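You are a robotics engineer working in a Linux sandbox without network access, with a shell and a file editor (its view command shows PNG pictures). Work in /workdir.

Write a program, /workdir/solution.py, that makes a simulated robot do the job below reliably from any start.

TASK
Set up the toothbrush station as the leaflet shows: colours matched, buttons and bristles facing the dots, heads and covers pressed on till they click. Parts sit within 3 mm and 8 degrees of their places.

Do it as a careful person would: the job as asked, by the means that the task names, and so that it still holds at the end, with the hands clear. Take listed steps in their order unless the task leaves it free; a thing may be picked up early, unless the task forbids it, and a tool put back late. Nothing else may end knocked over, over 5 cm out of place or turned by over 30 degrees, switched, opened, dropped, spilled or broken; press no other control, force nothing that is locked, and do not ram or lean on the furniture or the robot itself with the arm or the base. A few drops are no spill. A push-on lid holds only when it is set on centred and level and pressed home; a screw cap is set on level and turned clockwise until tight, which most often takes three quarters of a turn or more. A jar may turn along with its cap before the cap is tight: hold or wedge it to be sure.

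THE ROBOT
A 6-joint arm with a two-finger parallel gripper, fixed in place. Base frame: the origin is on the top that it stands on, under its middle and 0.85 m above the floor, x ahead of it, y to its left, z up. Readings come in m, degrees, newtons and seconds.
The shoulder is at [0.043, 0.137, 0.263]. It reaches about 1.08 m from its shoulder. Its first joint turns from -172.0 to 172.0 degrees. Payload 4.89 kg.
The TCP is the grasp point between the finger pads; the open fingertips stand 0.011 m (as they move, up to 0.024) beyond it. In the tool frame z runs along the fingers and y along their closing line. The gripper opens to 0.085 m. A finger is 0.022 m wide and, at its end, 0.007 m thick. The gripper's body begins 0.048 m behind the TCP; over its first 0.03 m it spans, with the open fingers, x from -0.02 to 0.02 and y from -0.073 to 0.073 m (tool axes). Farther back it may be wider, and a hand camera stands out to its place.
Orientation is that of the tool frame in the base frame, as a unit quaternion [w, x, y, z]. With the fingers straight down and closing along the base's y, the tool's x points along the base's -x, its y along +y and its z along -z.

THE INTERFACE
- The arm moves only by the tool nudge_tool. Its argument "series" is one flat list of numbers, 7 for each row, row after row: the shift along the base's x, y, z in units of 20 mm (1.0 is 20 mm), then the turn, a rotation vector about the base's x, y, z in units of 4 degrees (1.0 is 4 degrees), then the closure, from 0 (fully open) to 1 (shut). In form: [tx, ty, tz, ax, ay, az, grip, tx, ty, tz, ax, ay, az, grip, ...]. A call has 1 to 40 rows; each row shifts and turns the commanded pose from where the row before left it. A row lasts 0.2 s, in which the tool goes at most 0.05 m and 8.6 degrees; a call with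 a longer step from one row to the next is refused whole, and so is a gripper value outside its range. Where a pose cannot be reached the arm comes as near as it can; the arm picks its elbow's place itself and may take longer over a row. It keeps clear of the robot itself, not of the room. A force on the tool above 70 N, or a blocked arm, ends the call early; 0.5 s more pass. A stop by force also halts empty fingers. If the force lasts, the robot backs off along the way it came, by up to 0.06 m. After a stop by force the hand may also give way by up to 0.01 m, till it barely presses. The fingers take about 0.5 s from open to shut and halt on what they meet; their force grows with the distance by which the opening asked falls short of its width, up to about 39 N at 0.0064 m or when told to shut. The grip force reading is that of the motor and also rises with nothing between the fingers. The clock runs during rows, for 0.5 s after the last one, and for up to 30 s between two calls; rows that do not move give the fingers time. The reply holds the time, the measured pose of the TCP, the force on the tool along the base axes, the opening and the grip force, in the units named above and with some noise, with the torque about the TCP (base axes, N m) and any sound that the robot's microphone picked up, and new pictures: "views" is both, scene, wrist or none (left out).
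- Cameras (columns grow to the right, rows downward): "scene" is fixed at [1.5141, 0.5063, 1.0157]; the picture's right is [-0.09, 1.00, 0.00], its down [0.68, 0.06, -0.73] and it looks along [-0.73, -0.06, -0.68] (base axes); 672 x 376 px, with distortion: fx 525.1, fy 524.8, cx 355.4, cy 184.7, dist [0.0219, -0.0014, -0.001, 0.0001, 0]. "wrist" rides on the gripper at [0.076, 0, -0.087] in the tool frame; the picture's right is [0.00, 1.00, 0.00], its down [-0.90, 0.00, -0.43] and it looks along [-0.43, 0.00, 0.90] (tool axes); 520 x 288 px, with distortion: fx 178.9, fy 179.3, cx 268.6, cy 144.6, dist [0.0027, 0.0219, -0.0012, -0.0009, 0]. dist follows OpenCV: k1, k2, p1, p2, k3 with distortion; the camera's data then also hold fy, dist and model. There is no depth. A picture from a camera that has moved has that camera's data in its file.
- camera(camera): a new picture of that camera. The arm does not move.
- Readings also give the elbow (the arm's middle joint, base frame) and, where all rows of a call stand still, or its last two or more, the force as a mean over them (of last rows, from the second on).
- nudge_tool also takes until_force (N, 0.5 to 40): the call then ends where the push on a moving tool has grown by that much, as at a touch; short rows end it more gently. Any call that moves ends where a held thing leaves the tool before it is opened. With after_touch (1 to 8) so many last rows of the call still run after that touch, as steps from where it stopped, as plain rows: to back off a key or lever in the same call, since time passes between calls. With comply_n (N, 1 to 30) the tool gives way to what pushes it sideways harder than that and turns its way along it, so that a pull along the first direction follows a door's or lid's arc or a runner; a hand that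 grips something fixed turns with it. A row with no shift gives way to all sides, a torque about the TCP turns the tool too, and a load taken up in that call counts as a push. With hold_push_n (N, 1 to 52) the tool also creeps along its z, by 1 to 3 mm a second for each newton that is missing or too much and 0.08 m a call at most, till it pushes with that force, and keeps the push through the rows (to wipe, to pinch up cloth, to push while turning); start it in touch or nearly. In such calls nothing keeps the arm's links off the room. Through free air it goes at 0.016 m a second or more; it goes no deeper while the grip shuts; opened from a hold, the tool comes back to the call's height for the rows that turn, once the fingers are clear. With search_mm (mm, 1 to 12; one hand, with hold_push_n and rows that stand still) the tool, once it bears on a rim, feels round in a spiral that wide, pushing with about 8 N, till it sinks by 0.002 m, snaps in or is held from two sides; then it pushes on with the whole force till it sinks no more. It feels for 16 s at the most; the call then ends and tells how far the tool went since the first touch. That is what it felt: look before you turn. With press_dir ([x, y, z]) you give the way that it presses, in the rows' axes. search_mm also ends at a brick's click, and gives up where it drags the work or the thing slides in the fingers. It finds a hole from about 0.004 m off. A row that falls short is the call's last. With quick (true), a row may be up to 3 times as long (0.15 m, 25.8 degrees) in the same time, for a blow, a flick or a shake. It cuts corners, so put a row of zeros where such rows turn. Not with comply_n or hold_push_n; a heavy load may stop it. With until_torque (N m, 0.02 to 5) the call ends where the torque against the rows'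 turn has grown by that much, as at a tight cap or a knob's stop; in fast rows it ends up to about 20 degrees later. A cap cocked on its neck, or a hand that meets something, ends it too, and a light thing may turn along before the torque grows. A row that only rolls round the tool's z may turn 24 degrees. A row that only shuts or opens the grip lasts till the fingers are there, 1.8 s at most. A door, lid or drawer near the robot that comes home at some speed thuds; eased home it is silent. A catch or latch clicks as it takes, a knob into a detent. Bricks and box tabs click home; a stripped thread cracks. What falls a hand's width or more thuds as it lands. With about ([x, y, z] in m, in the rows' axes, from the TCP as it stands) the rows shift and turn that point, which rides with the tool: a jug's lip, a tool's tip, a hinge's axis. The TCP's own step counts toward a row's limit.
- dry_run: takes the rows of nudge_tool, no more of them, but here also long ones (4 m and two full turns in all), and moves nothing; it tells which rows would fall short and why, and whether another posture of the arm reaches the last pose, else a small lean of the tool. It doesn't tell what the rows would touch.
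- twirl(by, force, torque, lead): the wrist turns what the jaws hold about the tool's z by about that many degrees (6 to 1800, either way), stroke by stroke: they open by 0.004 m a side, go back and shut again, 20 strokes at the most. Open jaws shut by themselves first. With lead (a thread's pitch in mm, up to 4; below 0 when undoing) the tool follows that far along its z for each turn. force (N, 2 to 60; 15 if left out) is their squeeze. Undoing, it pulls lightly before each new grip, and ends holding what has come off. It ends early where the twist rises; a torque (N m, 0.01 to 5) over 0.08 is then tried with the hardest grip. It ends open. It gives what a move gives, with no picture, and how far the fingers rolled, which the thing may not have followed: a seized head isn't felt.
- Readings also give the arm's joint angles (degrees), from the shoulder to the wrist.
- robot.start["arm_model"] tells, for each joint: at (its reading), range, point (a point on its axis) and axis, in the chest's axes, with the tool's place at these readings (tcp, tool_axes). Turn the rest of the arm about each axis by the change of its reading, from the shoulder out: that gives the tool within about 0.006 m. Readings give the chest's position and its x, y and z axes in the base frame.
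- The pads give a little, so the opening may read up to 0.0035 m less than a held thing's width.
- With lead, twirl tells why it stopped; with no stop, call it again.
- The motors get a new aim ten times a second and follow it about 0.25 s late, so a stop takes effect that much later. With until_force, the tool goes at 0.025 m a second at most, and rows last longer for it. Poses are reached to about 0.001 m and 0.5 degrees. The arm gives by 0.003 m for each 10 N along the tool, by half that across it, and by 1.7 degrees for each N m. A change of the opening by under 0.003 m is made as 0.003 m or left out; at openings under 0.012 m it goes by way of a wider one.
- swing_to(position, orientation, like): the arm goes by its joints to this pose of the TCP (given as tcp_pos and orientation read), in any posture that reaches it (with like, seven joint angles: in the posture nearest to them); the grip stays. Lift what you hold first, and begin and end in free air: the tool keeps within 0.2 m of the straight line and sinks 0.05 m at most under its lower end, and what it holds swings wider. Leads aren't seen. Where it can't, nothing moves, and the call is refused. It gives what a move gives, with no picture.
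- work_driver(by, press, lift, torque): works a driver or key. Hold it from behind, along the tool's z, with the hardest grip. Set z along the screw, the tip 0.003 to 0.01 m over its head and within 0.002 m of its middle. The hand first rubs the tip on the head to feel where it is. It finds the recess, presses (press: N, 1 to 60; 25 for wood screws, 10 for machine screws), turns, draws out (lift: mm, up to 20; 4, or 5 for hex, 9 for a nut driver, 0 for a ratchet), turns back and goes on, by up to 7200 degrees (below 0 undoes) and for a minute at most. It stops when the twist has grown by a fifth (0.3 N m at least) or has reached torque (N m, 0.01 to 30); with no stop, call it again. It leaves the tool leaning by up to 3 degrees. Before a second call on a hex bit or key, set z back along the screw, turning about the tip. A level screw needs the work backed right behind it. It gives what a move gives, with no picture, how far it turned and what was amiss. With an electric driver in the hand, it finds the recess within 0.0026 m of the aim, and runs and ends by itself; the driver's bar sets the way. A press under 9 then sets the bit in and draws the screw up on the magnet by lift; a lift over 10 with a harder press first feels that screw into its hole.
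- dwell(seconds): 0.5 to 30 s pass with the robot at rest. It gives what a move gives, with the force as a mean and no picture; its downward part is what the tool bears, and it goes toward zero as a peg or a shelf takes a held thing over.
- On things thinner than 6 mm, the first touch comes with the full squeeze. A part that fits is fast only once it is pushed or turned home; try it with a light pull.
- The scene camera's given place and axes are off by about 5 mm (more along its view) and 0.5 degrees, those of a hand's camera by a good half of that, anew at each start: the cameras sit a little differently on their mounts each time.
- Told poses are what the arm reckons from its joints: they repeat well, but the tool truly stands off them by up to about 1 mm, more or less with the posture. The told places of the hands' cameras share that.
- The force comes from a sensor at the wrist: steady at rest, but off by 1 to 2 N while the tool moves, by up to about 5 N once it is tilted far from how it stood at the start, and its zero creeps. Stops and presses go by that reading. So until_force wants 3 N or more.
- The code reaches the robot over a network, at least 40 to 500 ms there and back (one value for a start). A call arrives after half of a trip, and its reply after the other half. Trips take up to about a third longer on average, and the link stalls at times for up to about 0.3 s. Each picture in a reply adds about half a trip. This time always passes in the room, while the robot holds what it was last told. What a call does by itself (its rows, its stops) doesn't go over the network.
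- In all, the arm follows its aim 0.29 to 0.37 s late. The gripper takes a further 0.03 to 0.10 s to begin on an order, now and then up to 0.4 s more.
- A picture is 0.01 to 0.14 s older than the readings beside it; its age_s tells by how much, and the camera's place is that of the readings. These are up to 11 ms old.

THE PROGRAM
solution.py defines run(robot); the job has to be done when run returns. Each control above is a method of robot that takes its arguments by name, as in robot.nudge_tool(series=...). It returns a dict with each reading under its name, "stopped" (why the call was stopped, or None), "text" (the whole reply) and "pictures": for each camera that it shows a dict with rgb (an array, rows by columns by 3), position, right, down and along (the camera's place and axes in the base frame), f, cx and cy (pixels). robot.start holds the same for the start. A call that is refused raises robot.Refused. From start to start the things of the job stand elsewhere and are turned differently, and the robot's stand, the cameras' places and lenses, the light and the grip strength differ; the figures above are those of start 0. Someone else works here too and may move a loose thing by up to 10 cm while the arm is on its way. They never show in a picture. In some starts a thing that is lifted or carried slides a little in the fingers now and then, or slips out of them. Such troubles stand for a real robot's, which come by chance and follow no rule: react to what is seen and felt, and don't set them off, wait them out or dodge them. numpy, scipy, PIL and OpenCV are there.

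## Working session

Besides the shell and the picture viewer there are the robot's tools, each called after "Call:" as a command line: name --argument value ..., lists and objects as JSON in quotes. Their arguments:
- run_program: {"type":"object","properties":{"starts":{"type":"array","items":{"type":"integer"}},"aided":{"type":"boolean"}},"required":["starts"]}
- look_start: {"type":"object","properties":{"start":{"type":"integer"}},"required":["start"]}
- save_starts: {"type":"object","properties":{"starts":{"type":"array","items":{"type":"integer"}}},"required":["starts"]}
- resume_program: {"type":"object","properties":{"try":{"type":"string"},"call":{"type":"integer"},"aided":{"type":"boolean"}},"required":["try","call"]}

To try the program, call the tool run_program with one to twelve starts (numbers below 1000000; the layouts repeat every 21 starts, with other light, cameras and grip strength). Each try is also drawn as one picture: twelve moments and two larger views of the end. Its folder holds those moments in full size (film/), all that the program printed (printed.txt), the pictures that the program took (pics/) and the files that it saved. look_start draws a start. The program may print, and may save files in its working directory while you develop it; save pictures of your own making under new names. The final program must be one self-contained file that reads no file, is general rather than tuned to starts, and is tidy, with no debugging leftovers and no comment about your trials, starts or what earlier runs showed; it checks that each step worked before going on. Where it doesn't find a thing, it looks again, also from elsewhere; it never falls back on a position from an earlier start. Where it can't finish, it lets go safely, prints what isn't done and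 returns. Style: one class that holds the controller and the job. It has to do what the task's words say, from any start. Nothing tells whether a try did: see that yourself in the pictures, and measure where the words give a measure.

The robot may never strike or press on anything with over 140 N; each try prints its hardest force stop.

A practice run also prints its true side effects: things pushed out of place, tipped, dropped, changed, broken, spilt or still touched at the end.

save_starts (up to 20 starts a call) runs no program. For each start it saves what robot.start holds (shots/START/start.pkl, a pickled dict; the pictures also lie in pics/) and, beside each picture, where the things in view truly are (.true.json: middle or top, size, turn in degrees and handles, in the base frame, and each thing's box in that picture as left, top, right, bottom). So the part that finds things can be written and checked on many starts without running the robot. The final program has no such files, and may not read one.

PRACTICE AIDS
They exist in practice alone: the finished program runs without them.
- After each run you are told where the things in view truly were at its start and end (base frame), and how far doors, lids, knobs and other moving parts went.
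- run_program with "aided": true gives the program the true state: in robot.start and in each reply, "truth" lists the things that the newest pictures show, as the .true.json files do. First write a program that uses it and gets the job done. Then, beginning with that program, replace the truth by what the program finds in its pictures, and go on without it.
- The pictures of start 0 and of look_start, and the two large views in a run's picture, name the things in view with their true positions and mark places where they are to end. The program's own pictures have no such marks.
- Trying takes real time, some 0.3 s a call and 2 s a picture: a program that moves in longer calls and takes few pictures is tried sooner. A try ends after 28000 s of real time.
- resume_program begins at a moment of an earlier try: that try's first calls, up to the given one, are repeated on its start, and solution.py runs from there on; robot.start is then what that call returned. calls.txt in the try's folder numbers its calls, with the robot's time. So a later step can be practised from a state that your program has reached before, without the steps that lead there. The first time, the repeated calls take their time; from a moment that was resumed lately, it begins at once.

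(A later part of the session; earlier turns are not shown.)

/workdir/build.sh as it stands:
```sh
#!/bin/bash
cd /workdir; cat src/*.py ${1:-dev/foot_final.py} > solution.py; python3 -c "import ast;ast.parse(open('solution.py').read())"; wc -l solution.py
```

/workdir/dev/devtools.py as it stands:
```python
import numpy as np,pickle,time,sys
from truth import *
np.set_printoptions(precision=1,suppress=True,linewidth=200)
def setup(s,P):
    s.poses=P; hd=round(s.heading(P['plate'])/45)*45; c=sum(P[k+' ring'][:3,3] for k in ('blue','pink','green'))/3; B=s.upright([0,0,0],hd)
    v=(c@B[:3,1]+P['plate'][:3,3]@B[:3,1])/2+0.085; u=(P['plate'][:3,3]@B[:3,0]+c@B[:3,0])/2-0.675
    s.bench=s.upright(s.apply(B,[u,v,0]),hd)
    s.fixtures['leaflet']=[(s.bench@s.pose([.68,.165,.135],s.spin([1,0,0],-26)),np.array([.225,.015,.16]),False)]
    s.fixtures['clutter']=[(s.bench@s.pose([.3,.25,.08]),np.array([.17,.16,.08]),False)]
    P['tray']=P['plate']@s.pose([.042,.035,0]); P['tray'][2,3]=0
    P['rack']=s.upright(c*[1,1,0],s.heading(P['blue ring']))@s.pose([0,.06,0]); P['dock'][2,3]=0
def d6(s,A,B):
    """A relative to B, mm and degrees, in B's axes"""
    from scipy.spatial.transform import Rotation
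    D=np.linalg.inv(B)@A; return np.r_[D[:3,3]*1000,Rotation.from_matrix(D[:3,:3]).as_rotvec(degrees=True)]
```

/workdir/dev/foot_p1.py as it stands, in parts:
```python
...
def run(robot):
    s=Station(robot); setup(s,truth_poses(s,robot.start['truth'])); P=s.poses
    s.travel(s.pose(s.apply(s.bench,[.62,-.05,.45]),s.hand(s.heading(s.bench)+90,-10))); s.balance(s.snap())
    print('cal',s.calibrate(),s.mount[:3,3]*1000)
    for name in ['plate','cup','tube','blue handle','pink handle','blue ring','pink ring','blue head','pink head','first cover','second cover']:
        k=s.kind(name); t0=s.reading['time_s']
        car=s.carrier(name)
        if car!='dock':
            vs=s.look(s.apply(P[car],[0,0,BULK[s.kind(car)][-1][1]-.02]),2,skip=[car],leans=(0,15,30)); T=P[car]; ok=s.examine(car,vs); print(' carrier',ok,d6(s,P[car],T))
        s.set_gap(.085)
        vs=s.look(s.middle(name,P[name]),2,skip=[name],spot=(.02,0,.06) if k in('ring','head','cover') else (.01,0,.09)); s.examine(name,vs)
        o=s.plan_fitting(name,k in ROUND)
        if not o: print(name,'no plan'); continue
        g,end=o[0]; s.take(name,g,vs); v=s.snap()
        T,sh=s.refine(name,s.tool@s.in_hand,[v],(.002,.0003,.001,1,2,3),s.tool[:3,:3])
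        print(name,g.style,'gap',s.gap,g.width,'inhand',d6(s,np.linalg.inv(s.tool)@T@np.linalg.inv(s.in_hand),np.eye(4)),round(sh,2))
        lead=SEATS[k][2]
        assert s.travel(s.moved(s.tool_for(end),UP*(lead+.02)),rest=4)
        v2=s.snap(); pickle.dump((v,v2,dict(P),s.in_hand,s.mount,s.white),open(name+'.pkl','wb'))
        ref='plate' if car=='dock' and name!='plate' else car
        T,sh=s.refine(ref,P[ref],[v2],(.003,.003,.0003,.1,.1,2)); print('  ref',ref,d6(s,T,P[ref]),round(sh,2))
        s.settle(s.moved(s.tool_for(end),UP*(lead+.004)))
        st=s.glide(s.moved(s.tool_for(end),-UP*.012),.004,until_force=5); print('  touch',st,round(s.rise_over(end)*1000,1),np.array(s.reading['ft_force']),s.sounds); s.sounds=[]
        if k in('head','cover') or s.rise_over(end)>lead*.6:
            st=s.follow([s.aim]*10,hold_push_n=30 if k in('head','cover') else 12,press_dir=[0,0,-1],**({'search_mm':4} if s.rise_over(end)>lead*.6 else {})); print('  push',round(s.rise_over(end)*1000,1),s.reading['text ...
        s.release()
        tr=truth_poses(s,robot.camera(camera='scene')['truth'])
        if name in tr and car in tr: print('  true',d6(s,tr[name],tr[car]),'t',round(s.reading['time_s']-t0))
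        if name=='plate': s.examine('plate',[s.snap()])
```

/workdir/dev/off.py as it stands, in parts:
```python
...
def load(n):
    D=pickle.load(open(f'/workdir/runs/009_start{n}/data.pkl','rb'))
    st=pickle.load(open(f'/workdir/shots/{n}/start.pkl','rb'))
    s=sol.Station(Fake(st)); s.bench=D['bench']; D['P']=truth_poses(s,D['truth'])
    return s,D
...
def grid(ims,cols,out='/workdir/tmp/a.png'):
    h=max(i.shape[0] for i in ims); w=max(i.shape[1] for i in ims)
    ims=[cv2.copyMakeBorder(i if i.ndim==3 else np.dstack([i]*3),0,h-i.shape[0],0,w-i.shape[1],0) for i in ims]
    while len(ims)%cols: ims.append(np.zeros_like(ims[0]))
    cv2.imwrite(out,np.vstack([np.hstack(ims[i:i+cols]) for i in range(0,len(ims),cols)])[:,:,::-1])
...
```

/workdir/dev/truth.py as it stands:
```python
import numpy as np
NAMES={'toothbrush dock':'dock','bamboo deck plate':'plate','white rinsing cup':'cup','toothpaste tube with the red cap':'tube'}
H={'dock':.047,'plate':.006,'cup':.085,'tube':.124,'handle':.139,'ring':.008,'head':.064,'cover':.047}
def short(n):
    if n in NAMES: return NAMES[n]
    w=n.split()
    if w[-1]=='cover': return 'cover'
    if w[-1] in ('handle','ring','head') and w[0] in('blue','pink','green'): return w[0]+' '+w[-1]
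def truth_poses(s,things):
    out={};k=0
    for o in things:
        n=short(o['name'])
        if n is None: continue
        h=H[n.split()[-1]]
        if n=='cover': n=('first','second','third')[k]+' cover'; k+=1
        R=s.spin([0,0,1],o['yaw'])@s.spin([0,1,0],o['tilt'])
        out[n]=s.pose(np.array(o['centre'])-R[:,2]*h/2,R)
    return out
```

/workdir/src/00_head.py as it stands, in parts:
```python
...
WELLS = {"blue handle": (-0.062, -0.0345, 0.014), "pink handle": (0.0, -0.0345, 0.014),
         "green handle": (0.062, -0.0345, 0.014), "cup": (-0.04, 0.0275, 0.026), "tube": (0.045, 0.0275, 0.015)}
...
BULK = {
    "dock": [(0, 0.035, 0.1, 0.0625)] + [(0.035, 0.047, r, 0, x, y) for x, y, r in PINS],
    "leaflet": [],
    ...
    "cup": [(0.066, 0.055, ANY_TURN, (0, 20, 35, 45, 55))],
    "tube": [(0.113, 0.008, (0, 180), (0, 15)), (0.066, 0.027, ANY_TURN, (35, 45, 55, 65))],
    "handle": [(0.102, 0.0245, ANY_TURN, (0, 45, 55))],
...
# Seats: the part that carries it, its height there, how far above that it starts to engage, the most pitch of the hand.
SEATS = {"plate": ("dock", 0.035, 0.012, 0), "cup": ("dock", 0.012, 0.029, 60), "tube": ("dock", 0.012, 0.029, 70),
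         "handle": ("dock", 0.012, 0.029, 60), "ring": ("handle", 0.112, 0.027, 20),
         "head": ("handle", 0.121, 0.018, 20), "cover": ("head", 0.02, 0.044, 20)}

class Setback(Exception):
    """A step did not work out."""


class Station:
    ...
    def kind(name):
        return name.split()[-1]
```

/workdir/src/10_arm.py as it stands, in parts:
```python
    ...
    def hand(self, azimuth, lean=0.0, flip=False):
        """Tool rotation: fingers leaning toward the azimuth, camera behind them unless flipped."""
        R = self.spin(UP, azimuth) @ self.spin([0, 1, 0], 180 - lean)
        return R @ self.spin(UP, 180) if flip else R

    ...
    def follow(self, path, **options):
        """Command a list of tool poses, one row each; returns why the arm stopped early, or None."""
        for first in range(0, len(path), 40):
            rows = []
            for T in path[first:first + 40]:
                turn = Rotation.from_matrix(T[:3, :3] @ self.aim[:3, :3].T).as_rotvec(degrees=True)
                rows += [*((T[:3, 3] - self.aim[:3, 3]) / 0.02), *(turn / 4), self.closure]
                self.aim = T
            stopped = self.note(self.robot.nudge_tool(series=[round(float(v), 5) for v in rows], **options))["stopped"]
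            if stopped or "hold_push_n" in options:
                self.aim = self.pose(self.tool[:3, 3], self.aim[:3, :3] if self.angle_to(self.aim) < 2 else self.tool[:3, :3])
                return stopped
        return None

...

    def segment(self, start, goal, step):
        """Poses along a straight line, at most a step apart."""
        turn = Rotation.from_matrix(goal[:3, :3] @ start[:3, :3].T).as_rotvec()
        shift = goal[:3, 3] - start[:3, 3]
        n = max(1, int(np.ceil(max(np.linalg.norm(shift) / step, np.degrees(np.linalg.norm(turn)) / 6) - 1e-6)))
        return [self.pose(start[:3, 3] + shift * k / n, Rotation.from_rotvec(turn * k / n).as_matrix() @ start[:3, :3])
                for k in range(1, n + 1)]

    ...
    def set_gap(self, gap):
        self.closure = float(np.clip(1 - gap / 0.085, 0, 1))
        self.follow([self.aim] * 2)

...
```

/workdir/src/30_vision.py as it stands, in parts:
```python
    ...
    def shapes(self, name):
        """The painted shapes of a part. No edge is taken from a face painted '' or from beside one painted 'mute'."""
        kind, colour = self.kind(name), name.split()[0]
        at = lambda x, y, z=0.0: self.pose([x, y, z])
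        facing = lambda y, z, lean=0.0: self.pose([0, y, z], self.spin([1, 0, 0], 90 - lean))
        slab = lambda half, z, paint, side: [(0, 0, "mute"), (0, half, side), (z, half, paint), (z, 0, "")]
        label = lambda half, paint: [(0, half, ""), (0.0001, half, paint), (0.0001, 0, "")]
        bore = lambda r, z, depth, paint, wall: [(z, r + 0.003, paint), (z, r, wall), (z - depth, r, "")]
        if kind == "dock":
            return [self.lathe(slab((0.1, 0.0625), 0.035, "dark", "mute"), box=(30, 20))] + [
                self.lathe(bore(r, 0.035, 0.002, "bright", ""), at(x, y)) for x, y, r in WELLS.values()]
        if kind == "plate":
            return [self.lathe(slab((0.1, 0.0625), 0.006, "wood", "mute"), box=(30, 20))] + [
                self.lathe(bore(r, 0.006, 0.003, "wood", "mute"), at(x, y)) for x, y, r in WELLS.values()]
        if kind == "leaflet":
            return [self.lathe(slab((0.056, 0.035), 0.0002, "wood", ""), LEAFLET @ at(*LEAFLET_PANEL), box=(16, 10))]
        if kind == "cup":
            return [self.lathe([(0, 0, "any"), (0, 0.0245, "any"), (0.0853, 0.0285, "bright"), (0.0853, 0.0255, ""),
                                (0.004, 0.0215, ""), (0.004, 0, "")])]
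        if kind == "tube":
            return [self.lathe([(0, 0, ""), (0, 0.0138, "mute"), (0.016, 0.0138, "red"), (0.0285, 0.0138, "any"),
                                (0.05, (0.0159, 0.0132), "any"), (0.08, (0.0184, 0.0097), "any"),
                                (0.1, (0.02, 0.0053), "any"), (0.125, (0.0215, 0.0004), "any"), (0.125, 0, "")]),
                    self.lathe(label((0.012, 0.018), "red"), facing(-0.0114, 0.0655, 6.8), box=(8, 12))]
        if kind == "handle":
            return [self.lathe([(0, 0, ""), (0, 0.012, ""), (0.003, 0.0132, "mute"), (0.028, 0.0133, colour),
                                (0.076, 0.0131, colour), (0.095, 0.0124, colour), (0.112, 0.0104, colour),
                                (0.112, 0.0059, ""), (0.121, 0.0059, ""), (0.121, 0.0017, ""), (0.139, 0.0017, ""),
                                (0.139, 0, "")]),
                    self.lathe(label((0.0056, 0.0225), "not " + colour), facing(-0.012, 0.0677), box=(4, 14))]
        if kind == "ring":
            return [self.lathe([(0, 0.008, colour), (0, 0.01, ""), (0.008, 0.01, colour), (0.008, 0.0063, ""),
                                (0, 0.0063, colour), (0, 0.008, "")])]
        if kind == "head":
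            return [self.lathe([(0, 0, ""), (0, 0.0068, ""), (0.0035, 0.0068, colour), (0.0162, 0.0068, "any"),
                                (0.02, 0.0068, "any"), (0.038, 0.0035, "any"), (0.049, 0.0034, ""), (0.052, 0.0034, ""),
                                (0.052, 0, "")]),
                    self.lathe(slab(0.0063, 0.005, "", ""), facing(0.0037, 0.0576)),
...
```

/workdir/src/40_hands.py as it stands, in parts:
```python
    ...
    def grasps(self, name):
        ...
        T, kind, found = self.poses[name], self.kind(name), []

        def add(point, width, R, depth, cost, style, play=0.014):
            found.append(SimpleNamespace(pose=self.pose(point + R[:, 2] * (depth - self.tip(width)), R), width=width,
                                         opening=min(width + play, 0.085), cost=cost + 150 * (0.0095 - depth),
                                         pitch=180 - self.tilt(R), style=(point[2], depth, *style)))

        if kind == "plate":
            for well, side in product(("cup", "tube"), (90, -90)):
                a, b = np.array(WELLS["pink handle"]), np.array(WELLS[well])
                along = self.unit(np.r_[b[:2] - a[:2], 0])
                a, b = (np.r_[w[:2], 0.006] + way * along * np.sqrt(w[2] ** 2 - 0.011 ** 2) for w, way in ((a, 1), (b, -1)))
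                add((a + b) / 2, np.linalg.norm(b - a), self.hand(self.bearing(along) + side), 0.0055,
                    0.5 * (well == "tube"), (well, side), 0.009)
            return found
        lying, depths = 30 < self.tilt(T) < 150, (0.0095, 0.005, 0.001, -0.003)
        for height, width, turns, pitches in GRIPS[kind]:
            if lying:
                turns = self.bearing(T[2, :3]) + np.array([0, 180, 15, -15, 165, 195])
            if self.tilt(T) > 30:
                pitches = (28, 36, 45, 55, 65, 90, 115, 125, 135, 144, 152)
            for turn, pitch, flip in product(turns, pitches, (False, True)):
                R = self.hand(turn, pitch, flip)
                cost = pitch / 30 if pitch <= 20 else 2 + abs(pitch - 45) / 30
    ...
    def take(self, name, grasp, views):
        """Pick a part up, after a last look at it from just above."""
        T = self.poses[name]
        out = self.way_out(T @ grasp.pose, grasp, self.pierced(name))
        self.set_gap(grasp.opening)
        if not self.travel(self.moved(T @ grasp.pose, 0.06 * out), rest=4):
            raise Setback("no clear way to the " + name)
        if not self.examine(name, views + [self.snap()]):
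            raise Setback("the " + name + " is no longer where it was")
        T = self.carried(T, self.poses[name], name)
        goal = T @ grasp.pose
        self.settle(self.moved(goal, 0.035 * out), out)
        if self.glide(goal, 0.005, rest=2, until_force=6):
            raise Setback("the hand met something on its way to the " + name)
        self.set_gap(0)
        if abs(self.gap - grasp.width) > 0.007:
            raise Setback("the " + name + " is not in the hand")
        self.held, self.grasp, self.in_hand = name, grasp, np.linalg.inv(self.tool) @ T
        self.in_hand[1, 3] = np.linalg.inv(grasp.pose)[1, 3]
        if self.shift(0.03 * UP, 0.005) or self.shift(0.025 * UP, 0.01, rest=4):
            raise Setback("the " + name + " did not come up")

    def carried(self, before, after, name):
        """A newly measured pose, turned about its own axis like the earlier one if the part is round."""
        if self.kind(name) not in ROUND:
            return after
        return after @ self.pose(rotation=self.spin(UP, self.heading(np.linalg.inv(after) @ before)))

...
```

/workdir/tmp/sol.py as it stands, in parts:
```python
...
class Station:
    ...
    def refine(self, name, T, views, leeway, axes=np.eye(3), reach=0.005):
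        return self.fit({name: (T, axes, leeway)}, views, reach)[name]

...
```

```bash
cd /workdir
tail -4 runs/010_start0/calls.txt | cut -c1-420; tail -3 runs/010_start1/calls.txt | cut -c1-420; ls runs/010_start1 runs/010_start1/film
cat > tmp/v1.py <<'E'
import sys; sys.path.insert(0,'/workdir/dev')
from off import *
ims=[]
for n in (0,1):
    v,v2,P,ih,m,w=pickle.load(open(f'/workdir/runs/010_start{n}/plate.pkl','rb')); ims+=[v.rgb,v2.rgb]
grid([cv2.resize(i,None,fx=1.3,fy=1.3) for i in ims],2)
E
python3 tmp/v1.py
```

```text
79 212.7 s nudge_tool
80 214.8 s nudge_tool
81 217.6 s nudge_tool
82 219.2 s nudge_tool
77 172.3 s nudge_tool
78 175.1 s nudge_tool
79 176.4 s nudge_tool
runs/010_start1:
calls.txt
cup.pkl
film
film.png
pics
plate.pkl
printed.txt
solution.py

runs/010_start1/film:
00_0s.png
01_17s.png
02_36s.png
03_50s.png
04_63s.png
05_89s.png
06_99s.png
07_111s.png
08_131s.png
09_145s.png
10_166s.png
11_176s.png
```

View /workdir/tmp/a.png

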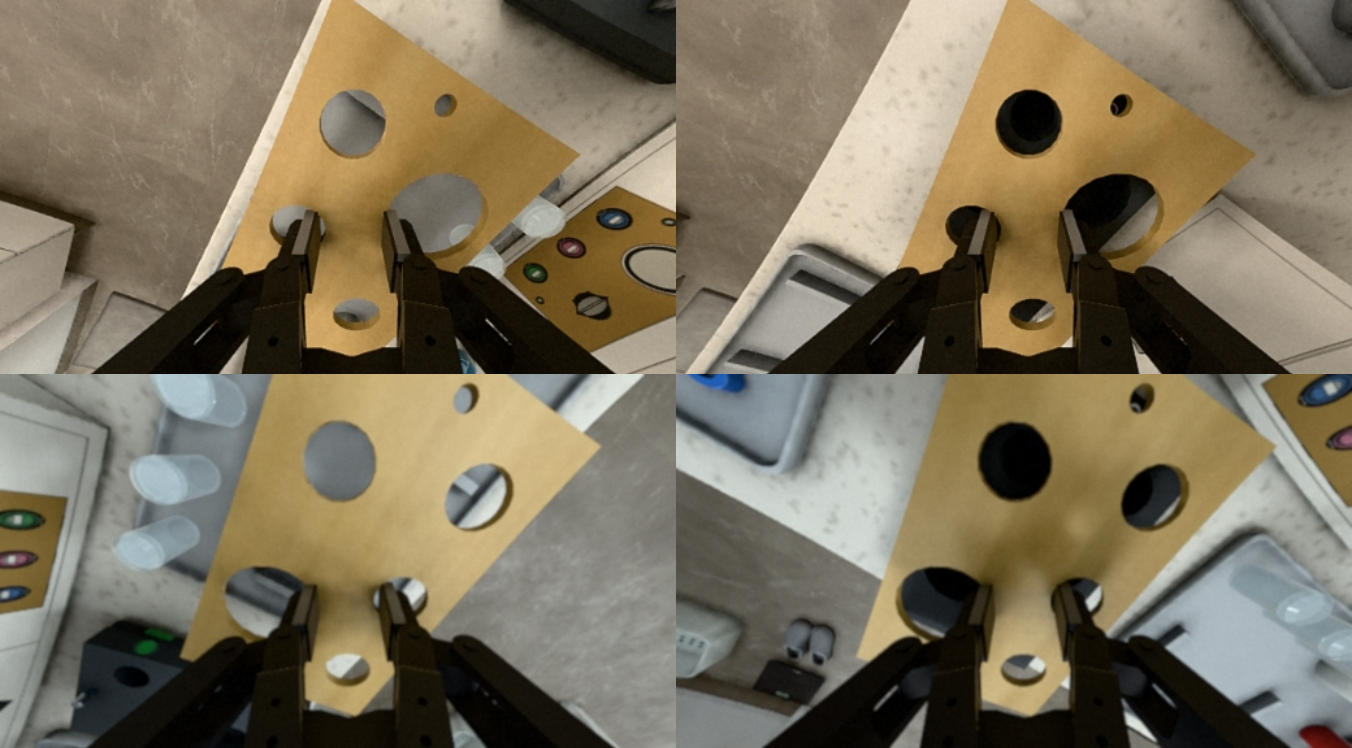

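```bash
cd /workdir; cat > solution.py <<'E'
def run(robot):
    for g in (.036,.033,.030,.027,.024,.021,.018):
        r=robot.nudge_tool(series=[0,0,0,0,0,0,1-g/.085]*2); print(g,r['finger_gap'],r['finger_force'],[l for l in r['text'].splitlines() if 'sound' in l or 'hear' in l])
        if r['finger_force']>24: break
    r=robot.nudge_tool(series=[0,0,.5,0,0,0,1-g/.085]*5); print(r['text'])
E
```

```text
(no output)
```

Call:
resume_program --try "010_start1" --call 78

```text
start 1: the program ran to its end; ended at 185 s after 8 calls; force stops 0; side effects: ts paste is still touched; picture: runs/011_start1/film.png
truly, at the start (base frame, m): toothbrush dock middle [0.68, -0.054, 0.024], turned 97.0 degrees; bamboo deck plate middle [0.926, -0.075, 0.021], turned 2.0 degrees; blue toothbrush handle middle [0.421, 0.03, 0.076], turned 0.0 degrees; blue name ring middle [0.492, -0.09, 0.01], turned 0.0 degrees; pink toothbrush handle middle [0.491, 0.03, 0.076], turned 0.0 degrees; pink name ring middle [0.352, -0.091, 0.01], turned 0.0 degrees; green toothbrush handle middle [0.351, 0.029, 0.076], turned 0.0 degrees; green name ring middle [0.422, -0.09, 0.01], turned 0.0 degrees; white rinsing cup middle [1.004, 0.038, 0.049], turned -174.0 degrees; toothpaste tube with the red cap middle [1.087, -0.029, 0.068], turned -127.0 degrees; blue brush head middle [0.352, -0.031, 0.038], turned 0.0 degrees; clear head cover middle [0.848, 0.032, 0.03], turned 2.0 degrees; pink brush head middle [0.422, -0.03, 0.038], turned 0.0 degrees; clear head cover middle [0.898, 0.034, 0.03], turned 2.0 degrees; green brush head middle [0.492, -0.03, 0.038], turned 0.0 degrees; clear head cover middle [0.948, 0.036, 0.03], turned 2.0 degrees
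truly, at the end (base frame, m): toothbrush dock middle [0.68, -0.054, 0.024], turned 97.0 degrees; bamboo deck plate middle [0.677, -0.054, 0.044], turned 99.0 degrees; blue toothbrush handle middle [0.421, 0.03, 0.076], turned 0.0 degrees; blue name ring middle [0.492, -0.09, 0.01], turned 0.0 degrees; pink toothbrush handle middle [0.491, 0.03, 0.076], turned 0.0 degrees; pink name ring middle [0.352, -0.091, 0.01], turned 0.0 degrees; green toothbrush handle middle [0.351, 0.029, 0.076], turned 0.0 degrees; green name ring middle [0.422, -0.09, 0.01], turned 0.0 degrees; white rinsing cup middle [0.658, -0.097, 0.057], turned 172.0 degrees; toothpaste tube with the red cap middle [1.088, -0.029, 0.117], turned -135.0 degrees; blue brush head middle [0.352, -0.031, 0.038], turned 0.0 degrees; pink brush head middle [0.422, -0.03, 0.038], turned 0.0 degrees; green brush head middle [0.492, -0.03, 0.038], turned 0.0 degrees; grey cup tray middle [0.967, -0.039, 0.011], turned 2.0 degrees; mouth guard middle [1.08, 0.171, 0.006], turned 0.0 degrees; gold ring middle [1.16, 0.165, 0.003], turned 0.0 degrees
0.036 0.036 0.0 []
0.033 0.0332 0.1 []
0.03 0.03 0.1 []
0.027 0.0272 0.0 []
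0.024 0.0244 2.1 []
0.021 0.0228 8.3 []
0.018 0.0216 15.6 []
time_s: 185.0
tcp_pos: [1.0765, -0.0353, 0.1367]
orientation: [-0.068, 0.928, 0.215, 0.296]
ft_force: [-0.1, -0.1, -1.9]
ft_torque: [0.06, -0.05, 0.01]
finger_gap: 0.0212
finger_force: 16.5
joint angles: [-14.8, 76.3, 0.0, 25.0, 129.7, 67.8, 144.9]
elbow: [0.4611, -0.099, 0.3629]
joints allow a turn about the tool's z of: [30.0, -320.0]
chest position: [0.0001, 0.0001, 0.263]
chest axes: [[1.0, 0.0, 0.0], [0.0, 1.0, 0.0], [0.0, 0.0, 1.0]]
```

```bash
cd /workdir
python3 - <<'E'
p='src/40_hands.py'; t=open(p).read()
old=t[t.index('            for well, side in product'):t.index('            return found\n        lying')]
new='''            for (left, right), side in product((("cup", "tube"), ("blue handle", "pink handle")), (90, -90)):
                (a, y, ra), (b, _, rb) = WELLS[left], WELLS[right]
                add(np.array([(a + ra + b - rb) / 2, y, 0.006]), b - rb - a - ra + 0.002, self.hand(side), 0.0055,
                    left != "cup", (left, side), 0.014)
'''
t=t.replace(old,new)
t=t.replace('''        self.set_gap(0)
        if abs(self.gap - grasp.width) > 0.007:''','''        self.grip(name)
        if abs(self.gap - grasp.width) > (0.011 if name == "tube" else 0.007):''')
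t=t.replace('''    def carried(''','''    def grip(self, name):
        """Shut the fingers; on the soft tube only until they hold it."""
        if name != "tube":
            return self.set_gap(0)
        for gap in np.arange(self.gap - 0.0064, 0, -0.0032):
            self.set_gap(gap)
            if self.reading["finger_force"] > 11.5:
                break

    def carried(''')
open(p,'w').write(t)
p='src/00_head.py'; t=open(p).read()
t=t.replace('(0.113, 0.008, (0, 180), (0, 15)), (0.066, 0.027,','(0.098, 0.014, (0, 180), (0, 15)), (0.066, 0.026,').replace('"cup": ("dock", 0.012, 0.029, 60)','"cup": ("dock", 0.0145, 0.0265, 60)')
open(p,'w').write(t)
E
cat >> dev/devtools.py <<'E'
class Logged:
    def __init__(s,r): s.r=r; s.start=r.start; s.Refused=r.Refused; s.n=0; s.f=open('calls.log','w'); s.last=None
    def __getattr__(s,k):
        def call(**a):
            x=getattr(s.r,k)(**a); s.n+=1; s.last=x
            if k=='camera': print(s.n,'cam',file=s.f,flush=True); return x
            known=('time_s','tcp_pos','orient','ft_','finger_','joint','elbow','chest','mean force','stopped')
            extra=[l for l in x['text'].splitlines() if not l.startswith(known)]
            print(s.n,x['time_s'],len(a.get('series',[]))//7,{q:v for q,v in a.items() if q!='series'} or '',x['tcp_pos'],'F',x['ft_force'],x.get('mean force',''),'g',x['finger_gap'],x['finger_force'],(x['stopped'] or '')[:70],extra or '',file=s.f,flush=True)
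            return x
        return call
E
python3 - <<'E'
p='/workdir/dev/foot_p1.py'; t=open(p).read()
t=t.replace("    s=Station(robot);","    robot=Logged(robot); s=Station(robot);")
t=t.replace("T,sh=s.refine(name,s.tool@s.in_hand,[v],(.002,.0003,.001,1,2,3),s.tool[:3,:3])","T,sh=s.refine(name,s.tool@s.in_hand,[v],(.004,.004,.0003,1,2,5) if k=='plate' else (.001,.0003,.0005,.5,1.5,10 if k=='tube' else 2),s.tool[:3,:3],.008 if k=='plate' else .004)")
t=t.replace("        lead=SEATS","        if k in('plate','tube'): s.in_hand=np.linalg.inv(s.tool)@T\n        lead=SEATS")
t=t.replace("s.reading['text'].split('joint angles')[0].replace('\\n',' | ')","s.reading.get('mean force')").replace("print('  touch',st,","print('  touch',bool(st),")
open(p,'w').write(t)
E
./build.sh dev/foot_p1.py
```

```text
954 solution.py
```

Call:
run_program --starts '[0,1]' --aided true

```text
start 0: the program crashed; ended at 318 s after 130 calls; force stops 0; side effects: none; picture: runs/012_start0/film.png
truly, at the start (base frame, m): toothbrush dock middle [0.495, 0.452, 0.024], turned 54.0 degrees; bamboo deck plate middle [0.721, 0.605, 0.021], turned 45.0 degrees; blue toothbrush handle middle [0.255, 0.282, 0.076], turned 49.0 degrees; blue name ring middle [0.391, 0.256, 0.01], turned 49.0 degrees; pink toothbrush handle middle [0.301, 0.335, 0.076], turned 49.0 degrees; pink name ring middle [0.299, 0.15, 0.01], turned 49.0 degrees; green toothbrush handle middle [0.209, 0.229, 0.076], turned 49.0 degrees; green name ring middle [0.345, 0.203, 0.01], turned 49.0 degrees; white rinsing cup middle [0.766, 0.768, 0.049], turned 45.0 degrees; toothpaste tube with the red cap middle [0.839, 0.699, 0.068], turned 45.0 degrees; blue brush head middle [0.254, 0.189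, 0.038], turned 49.0 degrees; clear head cover middle [0.592, 0.631, 0.03], turned 45.0 degrees; pink brush head middle [0.3, 0.242, 0.038], turned 49.0 degrees; clear head cover middle [0.627, 0.667, 0.03], turned 45.0 degrees; green brush head middle [0.346, 0.295, 0.038], turned 49.0 degrees; clear head cover middle [0.663, 0.702, 0.03], turned 45.0 degrees
truly, at the end (base frame, m): toothbrush dock middle [0.495, 0.452, 0.024], turned 54.0 degrees; bamboo deck plate middle [0.495, 0.451, 0.037], turned 54.0 degrees; blue toothbrush handle middle [0.486, 0.381, 0.084], turned 54.0 degrees; blue name ring middle [0.391, 0.256, 0.01], turned 49.0 degrees; pink toothbrush handle middle [0.301, 0.335, 0.076], turned 49.0 degrees; pink name ring middle [0.299, 0.15, 0.01], turned 49.0 degrees; green toothbrush handle middle [0.209, 0.229, 0.076], turned 49.0 degrees; green name ring middle [0.345, 0.203, 0.01], turned 49.0 degrees; white rinsing cup middle [0.45, 0.436, 0.057], turned 68.0 degrees; toothpaste tube with the red cap middle [0.499, 0.503, 0.076], turned 55.0 degrees; blue brush head middle [0.254, 0.189, 0.038], turned 49.0 degrees; clear head cover middle [0.592, 0.631, 0.03], turned 45.0 degrees; pink brush head middle [0.3, 0.242, 0.038], turned 49.0 degrees; clear head cover middle [0.627, 0.667, 0.03], turned 45.0 degrees; green brush head middle [0.346, 0.295, 0.038], turned 49.0 degrees; clear head cover middle [0.663, 0.702, 0.03], turned 45.0 degrees
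cal True [-0.   2.2  1.9]
plate (np.float64(0.006), 0.0055, 'cup', -90) gap 0.0419 0.04600000000000001 inhand [ 0.3 -0.1 -0.3  0.1  0.2 -0.2] 0.99
  ref dock [ 0.  0.  0.  0.  0. -0.] 0.0
  touch True 0.5 [-0.2  0.6  2.2] []
  true [-0.8 -0.6 33.5  0.   0.   0. ] t 58
cup (np.float64(0.066), 0.0095, 45, False) gap 0.056 0.055 inhand [-0.7 -0.1  0.   0.  -0.  -0.5] 0.56
  ref plate [-0.7  0.1 -0.   0.  -0.   0. ] 0.98
  touch True -0.1 [0.5 2.9 2.2] []
  true [-39.4  27.   14.    0.    0.   14. ] t 63
tube (np.float64(0.066), 0.005, 35, False) gap 0.0211 0.026 inhand [-0.2 -0.1  0.1 -0.  -0.7  0.1] 0.51
  ref plate [-0.4  0.3 -0.   0.   0.  -0. ] 0.7
  touch True 2.4 [0.4 1.6 2. ] []
  true [43.6 26.7 13.5  0.   0.   1. ] t 69
blue handle (np.float64(0.102), 0.0095, 0, False) gap 0.0243 0.0245 inhand [-0.8 -0.3 -0.  -0.   0.7 -0.1] 0.63
  ref plate [ 0.1 -0.1 -0.  -0.   0.   0.1] 0.95
  touch True 2.2 [-0.6  0.2  0.6] []
  true [-62.7 -34.5  14.    0.    0.    0. ] t 67
Traceback (most recent call last):
  File "solution.py", line 938, in run
    g,end=o[0]; s.take(name,g,vs); v=s.snap()
                ~~~~~~^^^^^^^^^^^
  File "solution.py", line 848, in take
    if not self.travel(self.moved(T @ grasp.pose, 0.06 * out), rest=4):
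           ~~~~~~~~~~~^^^^^^^^^^^^^^^^^^^^^^^^^^^^^^^^^^^^^^^^^^^^^^^^
  File "solution.py", line 365, in travel
    stopped = self.follow(path[:-1] + [goal] * (1 + rest))
  File "solution.py", line 278, in follow
    stopped = self.note(self.robot.nudge_tool(series=[round(float(v), 5) for v in rows], **options))["stopped"]
                        ~~~~~~~~~~~~~~~~~~~~~^^^^^^^^^^^^^^^^^^^^^^^^^^^^^^^^^^^^^^^^^^^^^^^^^^^^^^
  File "/workdir/dev/devtools.py", line 20, in call
    x=getattr(s.r,k)(**a); s.n+=1; s.last=x
Refused: row 1 steps farther than a row can; nothing moved

start 1: the program crashed; ended at 401 s after 186 calls; force stops 0; side effects: none; picture: runs/012_start1/film.png
truly, at the start (base frame, m): toothbrush dock middle [0.68, -0.054, 0.024], turned 97.0 degrees; bamboo deck plate middle [0.926, -0.075, 0.021], turned 2.0 degrees; blue toothbrush handle middle [0.421, 0.03, 0.076], turned 0.0 degrees; blue name ring middle [0.492, -0.09, 0.01], turned 0.0 degrees; pink toothbrush handle middle [0.491, 0.03, 0.076], turned 0.0 degrees; pink name ring middle [0.352, -0.091, 0.01], turned 0.0 degrees; green toothbrush handle middle [0.351, 0.029, 0.076], turned 0.0 degrees; green name ring middle [0.422, -0.09, 0.01], turned 0.0 degrees; white rinsing cup middle [1.004, 0.038, 0.049], turned -174.0 degrees; toothpaste tube with the red cap middle [1.087, -0.029, 0.068], turned -127.0 degrees; blue brush head middle [0.352, -0.031, 0.038], turned 0.0 degrees; clear head cover middle [0.848, 0.032, 0.03], turned 2.0 degrees; pink brush head middle [0.422, -0.03, 0.038], turned 0.0 degrees; clear head cover middle [0.898, 0.034, 0.03], turned 2.0 degrees; green brush head middle [0.492, -0.03, 0.038], turned 0.0 degrees; clear head cover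 middle [0.948, 0.036, 0.03], turned 2.0 degrees
truly, at the end (base frame, m): toothbrush dock middle [0.68, -0.054, 0.024], turned 97.0 degrees; bamboo deck plate middle [0.68, -0.054, 0.037], turned 97.0 degrees; blue toothbrush handle middle [0.721, -0.112, 0.084], turned 98.0 degrees; blue name ring middle [0.721, -0.112, 0.13], turned 7.0 degrees; pink toothbrush handle middle [0.714, -0.05, 0.084], turned 100.0 degrees; pink name ring middle [0.352, -0.091, 0.01], turned 0.0 degrees; green toothbrush handle middle [0.351, 0.029, 0.076], turned 0.0 degrees; green name ring middle [0.422, -0.09, 0.01], turned 0.0 degrees; white rinsing cup middle [0.658, -0.098, 0.057], turned 171.0 degrees; toothpaste tube with the red cap middle [0.647, -0.013, 0.076], turned 96.0 degrees; blue brush head middle [0.352, -0.031, 0.038], turned 0.0 degrees; clear head cover middle [0.848, 0.032, 0.03], turned 2.0 degrees; pink brush head middle [0.422, -0.03, 0.038], turned 0.0 degrees; clear head cover middle [0.898, 0.034, 0.03], turned 2.0 degrees; green brush head middle [0.492, -0.03, 0.038], turned 0.0 degrees; clear head cover middle [0.948, 0.036, 0.03], turned 2.0 degrees
55 inhand [-0.8 -0.4 -0.3 -0.2 -0.1  0.9] 0.42
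  ref plate [ 0.4  0.2 -0.   0.   0.  -0. ] 1.0
  touch True 0.0 [0.1 0.  0.5] []
  true [-41.   27.2  14.    0.    0.   74. ] t 52
tube (np.float64(0.066), 0.0095, 35, True) gap 0.024 0.026 inhand [ 0.2  0.1  0.2 -0.1  0.   1.9] 0.42
  ref plate [-0.  -0.3 -0.   0.  -0.  -0.1] 0.77
  touch True 1.0 [1.  0.  0.5] []
  true [44.7 27.8 13.5  0.   0.  -1. ] t 62
blue handle (np.float64(0.102), 0.0095, 0, False) gap 0.0236 0.0245 inhand [ 0.2  0.1 -0.   0.1 -0.2  0.1] 0.67
  ref plate [ 0.4  0.1 -0.   0.   0.   0.1] 0.93
  touch True 3.0 [ 0.  -0.1  0.5] []
  true [-62.6 -33.6  14.    0.    0.    1. ] t 66
pink handle (np.float64(0.102), 0.0095, 0, False) gap 0.0232 0.0245 inhand [ 0.  -0.5  0.  -0.4  0.   0. ] 0.67
  ref plate [ 0.1  0.   0.  -0.   0.  -0.1] 0.84
  touch True 2.6 [-0.2  0.6  1.1] []
  true [ -0.2 -34.2  14.    0.    0.    3. ] t 55
 carrier True [-0.6  1.5  0.   0.  -0.1 -0.2]
blue ring (np.float64(0.011), 0.0095, 0, False) gap 0.02 0.02 inhand [-0.1 -0.2 -0.  -0.  -0.   0. ] 0.89
  ref blue handle [-0.3  0.  -0.   0.   0.   0.1] 0.96
  touch True -0.8 [0.4 0.2 0.8] []
  true [ -0.    0.  111.5  -0.   -0.  -91. ] t 54
 carrier True [ 0.3  1.2  0.3  0.  -0.1 -0.7]
Traceback (most recent call last):
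  File "solution.py", line 938, in run
    g,end=o[0]; s.take(name,g,vs); v=s.snap()
                ~~~~~~^^^^^^^^^^^
  File "solution.py", line 848, in take
    if not self.travel(self.moved(T @ grasp.pose, 0.06 * out), rest=4):
           ~~~~~~~~~~~^^^^^^^^^^^^^^^^^^^^^^^^^^^^^^^^^^^^^^^^^^^^^^^^
  File "solution.py", line 365, in travel
    stopped = self.follow(path[:-1] + [goal] * (1 + rest))
  File "solution.py", line 278, in follow
    stopped = self.note(self.robot.nudge_tool(series=[round(float(v), 5) for v in rows], **options))["stopped"]
                        ~~~~~~~~~~~~~~~~~~~~~^^^^^^^^^^^^^^^^^^^^^^^^^^^^^^^^^^^^^^^^^^^^^^^^^^^^^^
  File "/workdir/dev/devtools.py", line 20, in call
    x=getattr(s.r,k)(**a); s.n+=1; s.last=x
Refused: row 1 steps farther than a row can; nothing moved
```

```bash
cd /workdir; tail -7 runs/012_start0/calls.log | cut -c1-330; echo; tail -7 runs/012_start1/calls.log | cut -c1-330; grep -h "\['" runs/012_start*/calls.log | cut -c1-400 | head
```

```text
123 cam
124 300.4 2  [0.4865, 0.3818, 0.1905] F [-0.7, -0.1, -0.8] [-0.52, -0.1, -0.69] g 0.0851 0.0  
125 307.3 15  [0.298, 0.3442, 0.1657] F [-0.2, -0.2, -0.2] [-0.26, 0.15, -0.16] g 0.0851 0.1  
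126 cam
127 311.4 13  [0.2993, 0.2796, 0.1449] F [0.2, 2.8, 1.8] [0.09, 2.63, 1.76] g 0.0851 0.0  
128 cam
129 314.4 2  [0.2993, 0.2796, 0.1449] F [0.0, 2.7, 1.7] [0.14, 2.75, 1.74] g 0.0392 0.0  

179 cam
180 384.6 2  [0.7029, -0.057, 0.1949] F [-0.1, 0.5, -0.8] [-0.08, 0.51, -0.41] g 0.0852 0.0  
181 392.0 20  [0.3852, -0.1001, 0.0633] F [0.2, 0.2, 1.2] [0.16, 0.23, 0.99] g 0.0852 0.0  
182 cam
183 399.2 19  [0.3422, -0.0999, 0.0706] F [-0.5, 0.5, -0.3] [-0.44, 0.27, -0.33] g 0.0852 0.1  
184 cam
185 401.1 2  [0.3423, -0.0999, 0.0706] F [-0.5, 0.4, -0.3] [-0.38, 0.33, -0.37] g 0.0336 0.1  
```

```bash
cd /workdir
python3 - <<'E'
p='src/10_arm.py'; t=open(p).read()
t=t.replace('''        for first in range(0, len(path), 40):
            rows = []''','''        path = [T for a, b in zip([self.aim] + path, path) for T in self.segment(a, b, 0.045, 8.2)]
        for first in range(0, len(path), 40):
            rows = []''')
t=t.replace('def segment(self, start, goal, step):','def segment(self, start, goal, step, degrees=6):').replace('np.degrees(np.linalg.norm(turn)) / 6)','np.degrees(np.linalg.norm(turn)) / degrees)')
open(p,'w').write(t)
p='src/00_head.py'; t=open(p).read()
t=t.replace('"dock": [(0, 0.035, 0.1, 0.0625)] + [(0.035, 0.047','"dock": [(0, 0.034, 0.1, 0.0625)] + [(0.034, 0.047')
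old=t[t.index('SEATS = '):t.index('class Setback')]
new='''SEATS = {"plate": ("dock", 0.034, 0.013, 0), "cup": ("dock", 0.014, 0.026, 60), "tube": ("dock", 0.014, 0.026, 70),
         "handle": ("dock", 0.014, 0.026, 60), "ring": ("handle", 0.112, 0.028, 20),
         "head": ("handle", 0.121, 0.019, 20), "cover": ("head", 0.02, 0.044, 20)}


'''
t=t.replace(old,new); open(p,'w').write(t)
p='src/30_vision.py'; t=open(p).read()
t=t.replace('slab((0.1, 0.0625), 0.035, "dark"','slab((0.0998, 0.0623), 0.034, "dark"').replace('bore(r, 0.035, 0.002','bore(r, 0.034, 0.002')
t=t.replace('''(0.112, 0.0104, colour),
                                (0.112, 0.0059, ""), (0.121, 0.0059, ""), (0.121, 0.0017, ""), (0.139, 0.0017, ""),
                                (0.139, 0, "")]),''','''(0.1122, 0.0104, colour),
                                (0.1122, 0.0059, ""), (0.121, 0.0059, ""), (0.121, 0.0017, ""), (0.14, 0.0017, ""),
                                (0.14, 0, "")]),''').replace('facing(-0.012, 0.0677)','facing(-0.012, 0.068)').replace('0.0853','0.0858')
open(p,'w').write(t)
p='src/40_hands.py'; t=open(p).read()
t=t.replace('b - rb - a - ra + 0.002','b - rb - a - ra'); open(p,'w').write(t)
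p='dev/truth.py'; t=open(p).read()
t=t.replace("'dock':.047","'dock':.048").replace("'cup':.085","'cup':.086").replace("'handle':.139","'handle':.14"); open(p,'w').write(t)
p='dev/foot_p1.py'; t=open(p).read()
t=t.replace("['plate','cup','tube','blue handle','pink handle','blue ring','pink ring','blue head','pink head','first cover','second cover']","['plate','blue handle','blue ring','blue head','first cover','pink handle','pink ring','pink head','second cover']")
t=t.replace("k=s.kind(name); t0=","save(s,robot.n,name); k=s.kind(name); t0=")
open(p,'w').write(t)
E
cat >> dev/devtools.py <<'E'
def save(s,n,tag=''):
    pickle.dump({k:v for k,v in s.__dict__.items() if k not in('robot','models') and not callable(v)},open(f'ck_{n}.pkl','wb')); print(f'[{n}] {tag}')
def restore(s,path):
    d=pickle.load(open(path,'rb'))
    for k in('reading','tool','gap'): d.pop(k,None)
    s.__dict__.update(d)
E
./build.sh dev/foot_p1.py
```

```text
955 solution.py
```

Call:
run_program --starts '[1]' --aided true

```text
start 1: the program ran to its end; ended at 581 s after 273 calls; force stops 0; side effects: none; picture: runs/013_start1/film.png
truly, at the start (base frame, m): toothbrush dock middle [0.68, -0.054, 0.024], turned 97.0 degrees; bamboo deck plate middle [0.926, -0.075, 0.021], turned 2.0 degrees; blue toothbrush handle middle [0.421, 0.03, 0.076], turned 0.0 degrees; blue name ring middle [0.492, -0.09, 0.01], turned 0.0 degrees; pink toothbrush handle middle [0.491, 0.03, 0.076], turned 0.0 degrees; pink name ring middle [0.352, -0.091, 0.01], turned 0.0 degrees; green toothbrush handle middle [0.351, 0.029, 0.076], turned 0.0 degrees; green name ring middle [0.422, -0.09, 0.01], turned 0.0 degrees; white rinsing cup middle [1.004, 0.038, 0.049], turned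 -174.0 degrees; toothpaste tube with the red cap middle [1.087, -0.029, 0.068], turned -127.0 degrees; blue brush head middle [0.352, -0.031, 0.038], turned 0.0 degrees; clear head cover middle [0.848, 0.032, 0.03], turned 2.0 degrees; pink brush head middle [0.422, -0.03, 0.038], turned 0.0 degrees; clear head cover middle [0.898, 0.034, 0.03], turned 2.0 degrees; green brush head middle [0.492, -0.03, 0.038], turned 0.0 degrees; clear head cover middle [0.948, 0.036, 0.03], turned 2.0 degrees
truly, at the end (base frame, m): toothbrush dock middle [0.68, -0.054, 0.024], turned 97.0 degrees; bamboo deck plate middle [0.679, -0.055, 0.037], turned 97.0 degrees; blue toothbrush handle middle [0.723, -0.112, 0.084], turned 101.0 degrees; blue name ring middle [0.722, -0.112, 0.13], turned 22.0 degrees; pink toothbrush handle middle [0.715, -0.05, 0.084], turned 96.0 degrees; pink name ring middle [0.715, -0.05, 0.13], turned -6.0 degrees; green toothbrush handle middle [0.351, 0.029, 0.076], turned 0.0 degrees; green name ring middle [0.422, -0.09, 0.01], turned 0.0 degrees; white rinsing cup middle [1.004, 0.038, 0.049], turned -174.0 degrees; toothpaste tube with the red cap middle [1.087, -0.029, 0.068], turned -127.0 degrees; blue brush head middle [0.723, -0.112, 0.166], turned 95.0 degrees; clear head cover middle [0.723, -0.112, 0.182], turned -7.0 degrees; pink brush head middle [0.715, -0.05, 0.166], turned 98.0 degrees; clear head cover middle [0.715, -0.05, 0.182], turned -8.0 degrees; green brush head middle [0.491, -0.03, 0.038], turned 0.0 degrees; clear head cover middle [0.948, 0.036, 0.03], turned 2.0 degrees
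 0.0095, 0, False) gap 0.024 0.0245 inhand [ 3.3 -0.2  0.2  0.3 -2.9  0.3] 0.6
  ref plate [ 0.8  0.2  0.1 -0.   0.   0.1] 1.0
  touch True 0.2 [-0.3  0.1  0.2] []
  true [-62.7 -34.6  14.    0.    0.    4. ] t 53
[67] blue ring
 carrier True [-0.7 -0.3  0.   0.1  0.2  1.6]
blue ring (np.float64(0.011), 0.0095, 0, False) gap 0.02 0.02 inhand [-0.3 -0.3  0.  -0.1  0.2  0. ] 0.81
  ref blue handle [-0.1  0.2 -0.   0.   0.  -0.1] 0.96
  touch True -0.3 [-0.2  0.   1.4] []
  true [ -0.   0. 112.   0.   0. -78.] t 62
[97] blue head
 carrier True [-0.3 -0.4  0.8  0.  -0.1  0.2]
blue head (np.float64(0.015), 0.0095, 0, False) gap 0.014 0.0136 inhand [-0.2  0.1 -0.   0.2 -0.9  0.2] 0.63
  ref blue handle [ 2.5 -1.5  0.   0.   0.   0. ] 1.0
  touch True 9.9 [-0.1 -0.1 -0.9] []
  push -4.4 [-1.88, 1.62, 19.5] []
  true [  0.4  -0.1 120.    0.1   1.   -6. ] t 70
[128] first cover
 carrier True [ 1.9  3.1  2.8 -0.1  0.1 -4.8]
first cover (np.float64(0.032), 0.0095, 0, False) gap 0.0252 0.026 inhand [-0.4 -0.4  0.  -0.2 -0.4  0. ] 0.58
  ref blue head [-0.1 -0.5 -0.  -0.   0.  -0. ] 0.5
  touch True 5.4 [0.  0.3 0.7] []
  push 4.1 [-1.35, 0.98, 25.09] []
  true [   0.1    1.    24.5   -0.    -0.  -102. ] t 70
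[158] pink handle
pink handle (np.float64(0.102), 0.0095, 0, False) gap 0.0232 0.0245 inhand [ 0.6  0.   0.1  0.2 -0.4  0.1] 0.65
  ref plate [ 0.   0.1  0.  -0.   0.  -0.1] 0.98
  touch True 0.2 [-0.2  0.3  0.7] []
  true [  0.8 -34.4  14.    0.    0.    0. ] t 48
[183] pink ring
 carrier True [-0.   0.3  0.1  0.1 -0.  -1.6]
pink ring (np.float64(0.011), 0.0095, 0, False) gap 0.02 0.02 inhand [ 0.3 -0.2  0.  -0.  -0.2 -0. ] 0.76
  ref pink handle [-0.5  0.2 -0.  -0.   0.  -0.1] 0.95
  touch True -0.2 [-0.5  0.2  1.8] []
  true [  0.1   1.  112.   -0.   -0.  -92. ] t 60
[212] pink head
 carrier True [-0.3  0.3  1.2 -0.1 -0.2  3. ]
pink head (np.float64(0.015), 0.0095, 0, False) gap 0.0136 0.0136 inhand [-0.4 -0.1 -0.   0.5 -0.4  0.1] 0.68
  ref pink handle [ 4.  -1.1  0.   0.   0.   0.1] 1.0
  touch True 9.2 [ 0.3  0.7 -0.6] []
  push -2.1 [-1.74, 1.34, 20.82] []
  true [ -0.6  -0.  120.   -0.    1.    2. ] t 69
[243] second cover
 carrier True [ 0.6  0.3  0.4 -0.2  0.  -0.7]
second cover (np.float64(0.032), 0.0095, 0, False) gap 0.0256 0.026 inhand [-0.8 -0.2 -0.1 -0.1 -0.2  0.2] 0.73
  ref pink head [ 0.   0.1 -0.  -0.  -0.   0. ] 0.53
  touch True 3.4 [-0.6  0.4  1.1] []
  push 1.6 [-1.22, 0.79, 25.12] []
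  true [   0.     0.    24.5   -0.    -0.  -106. ] t 63
```

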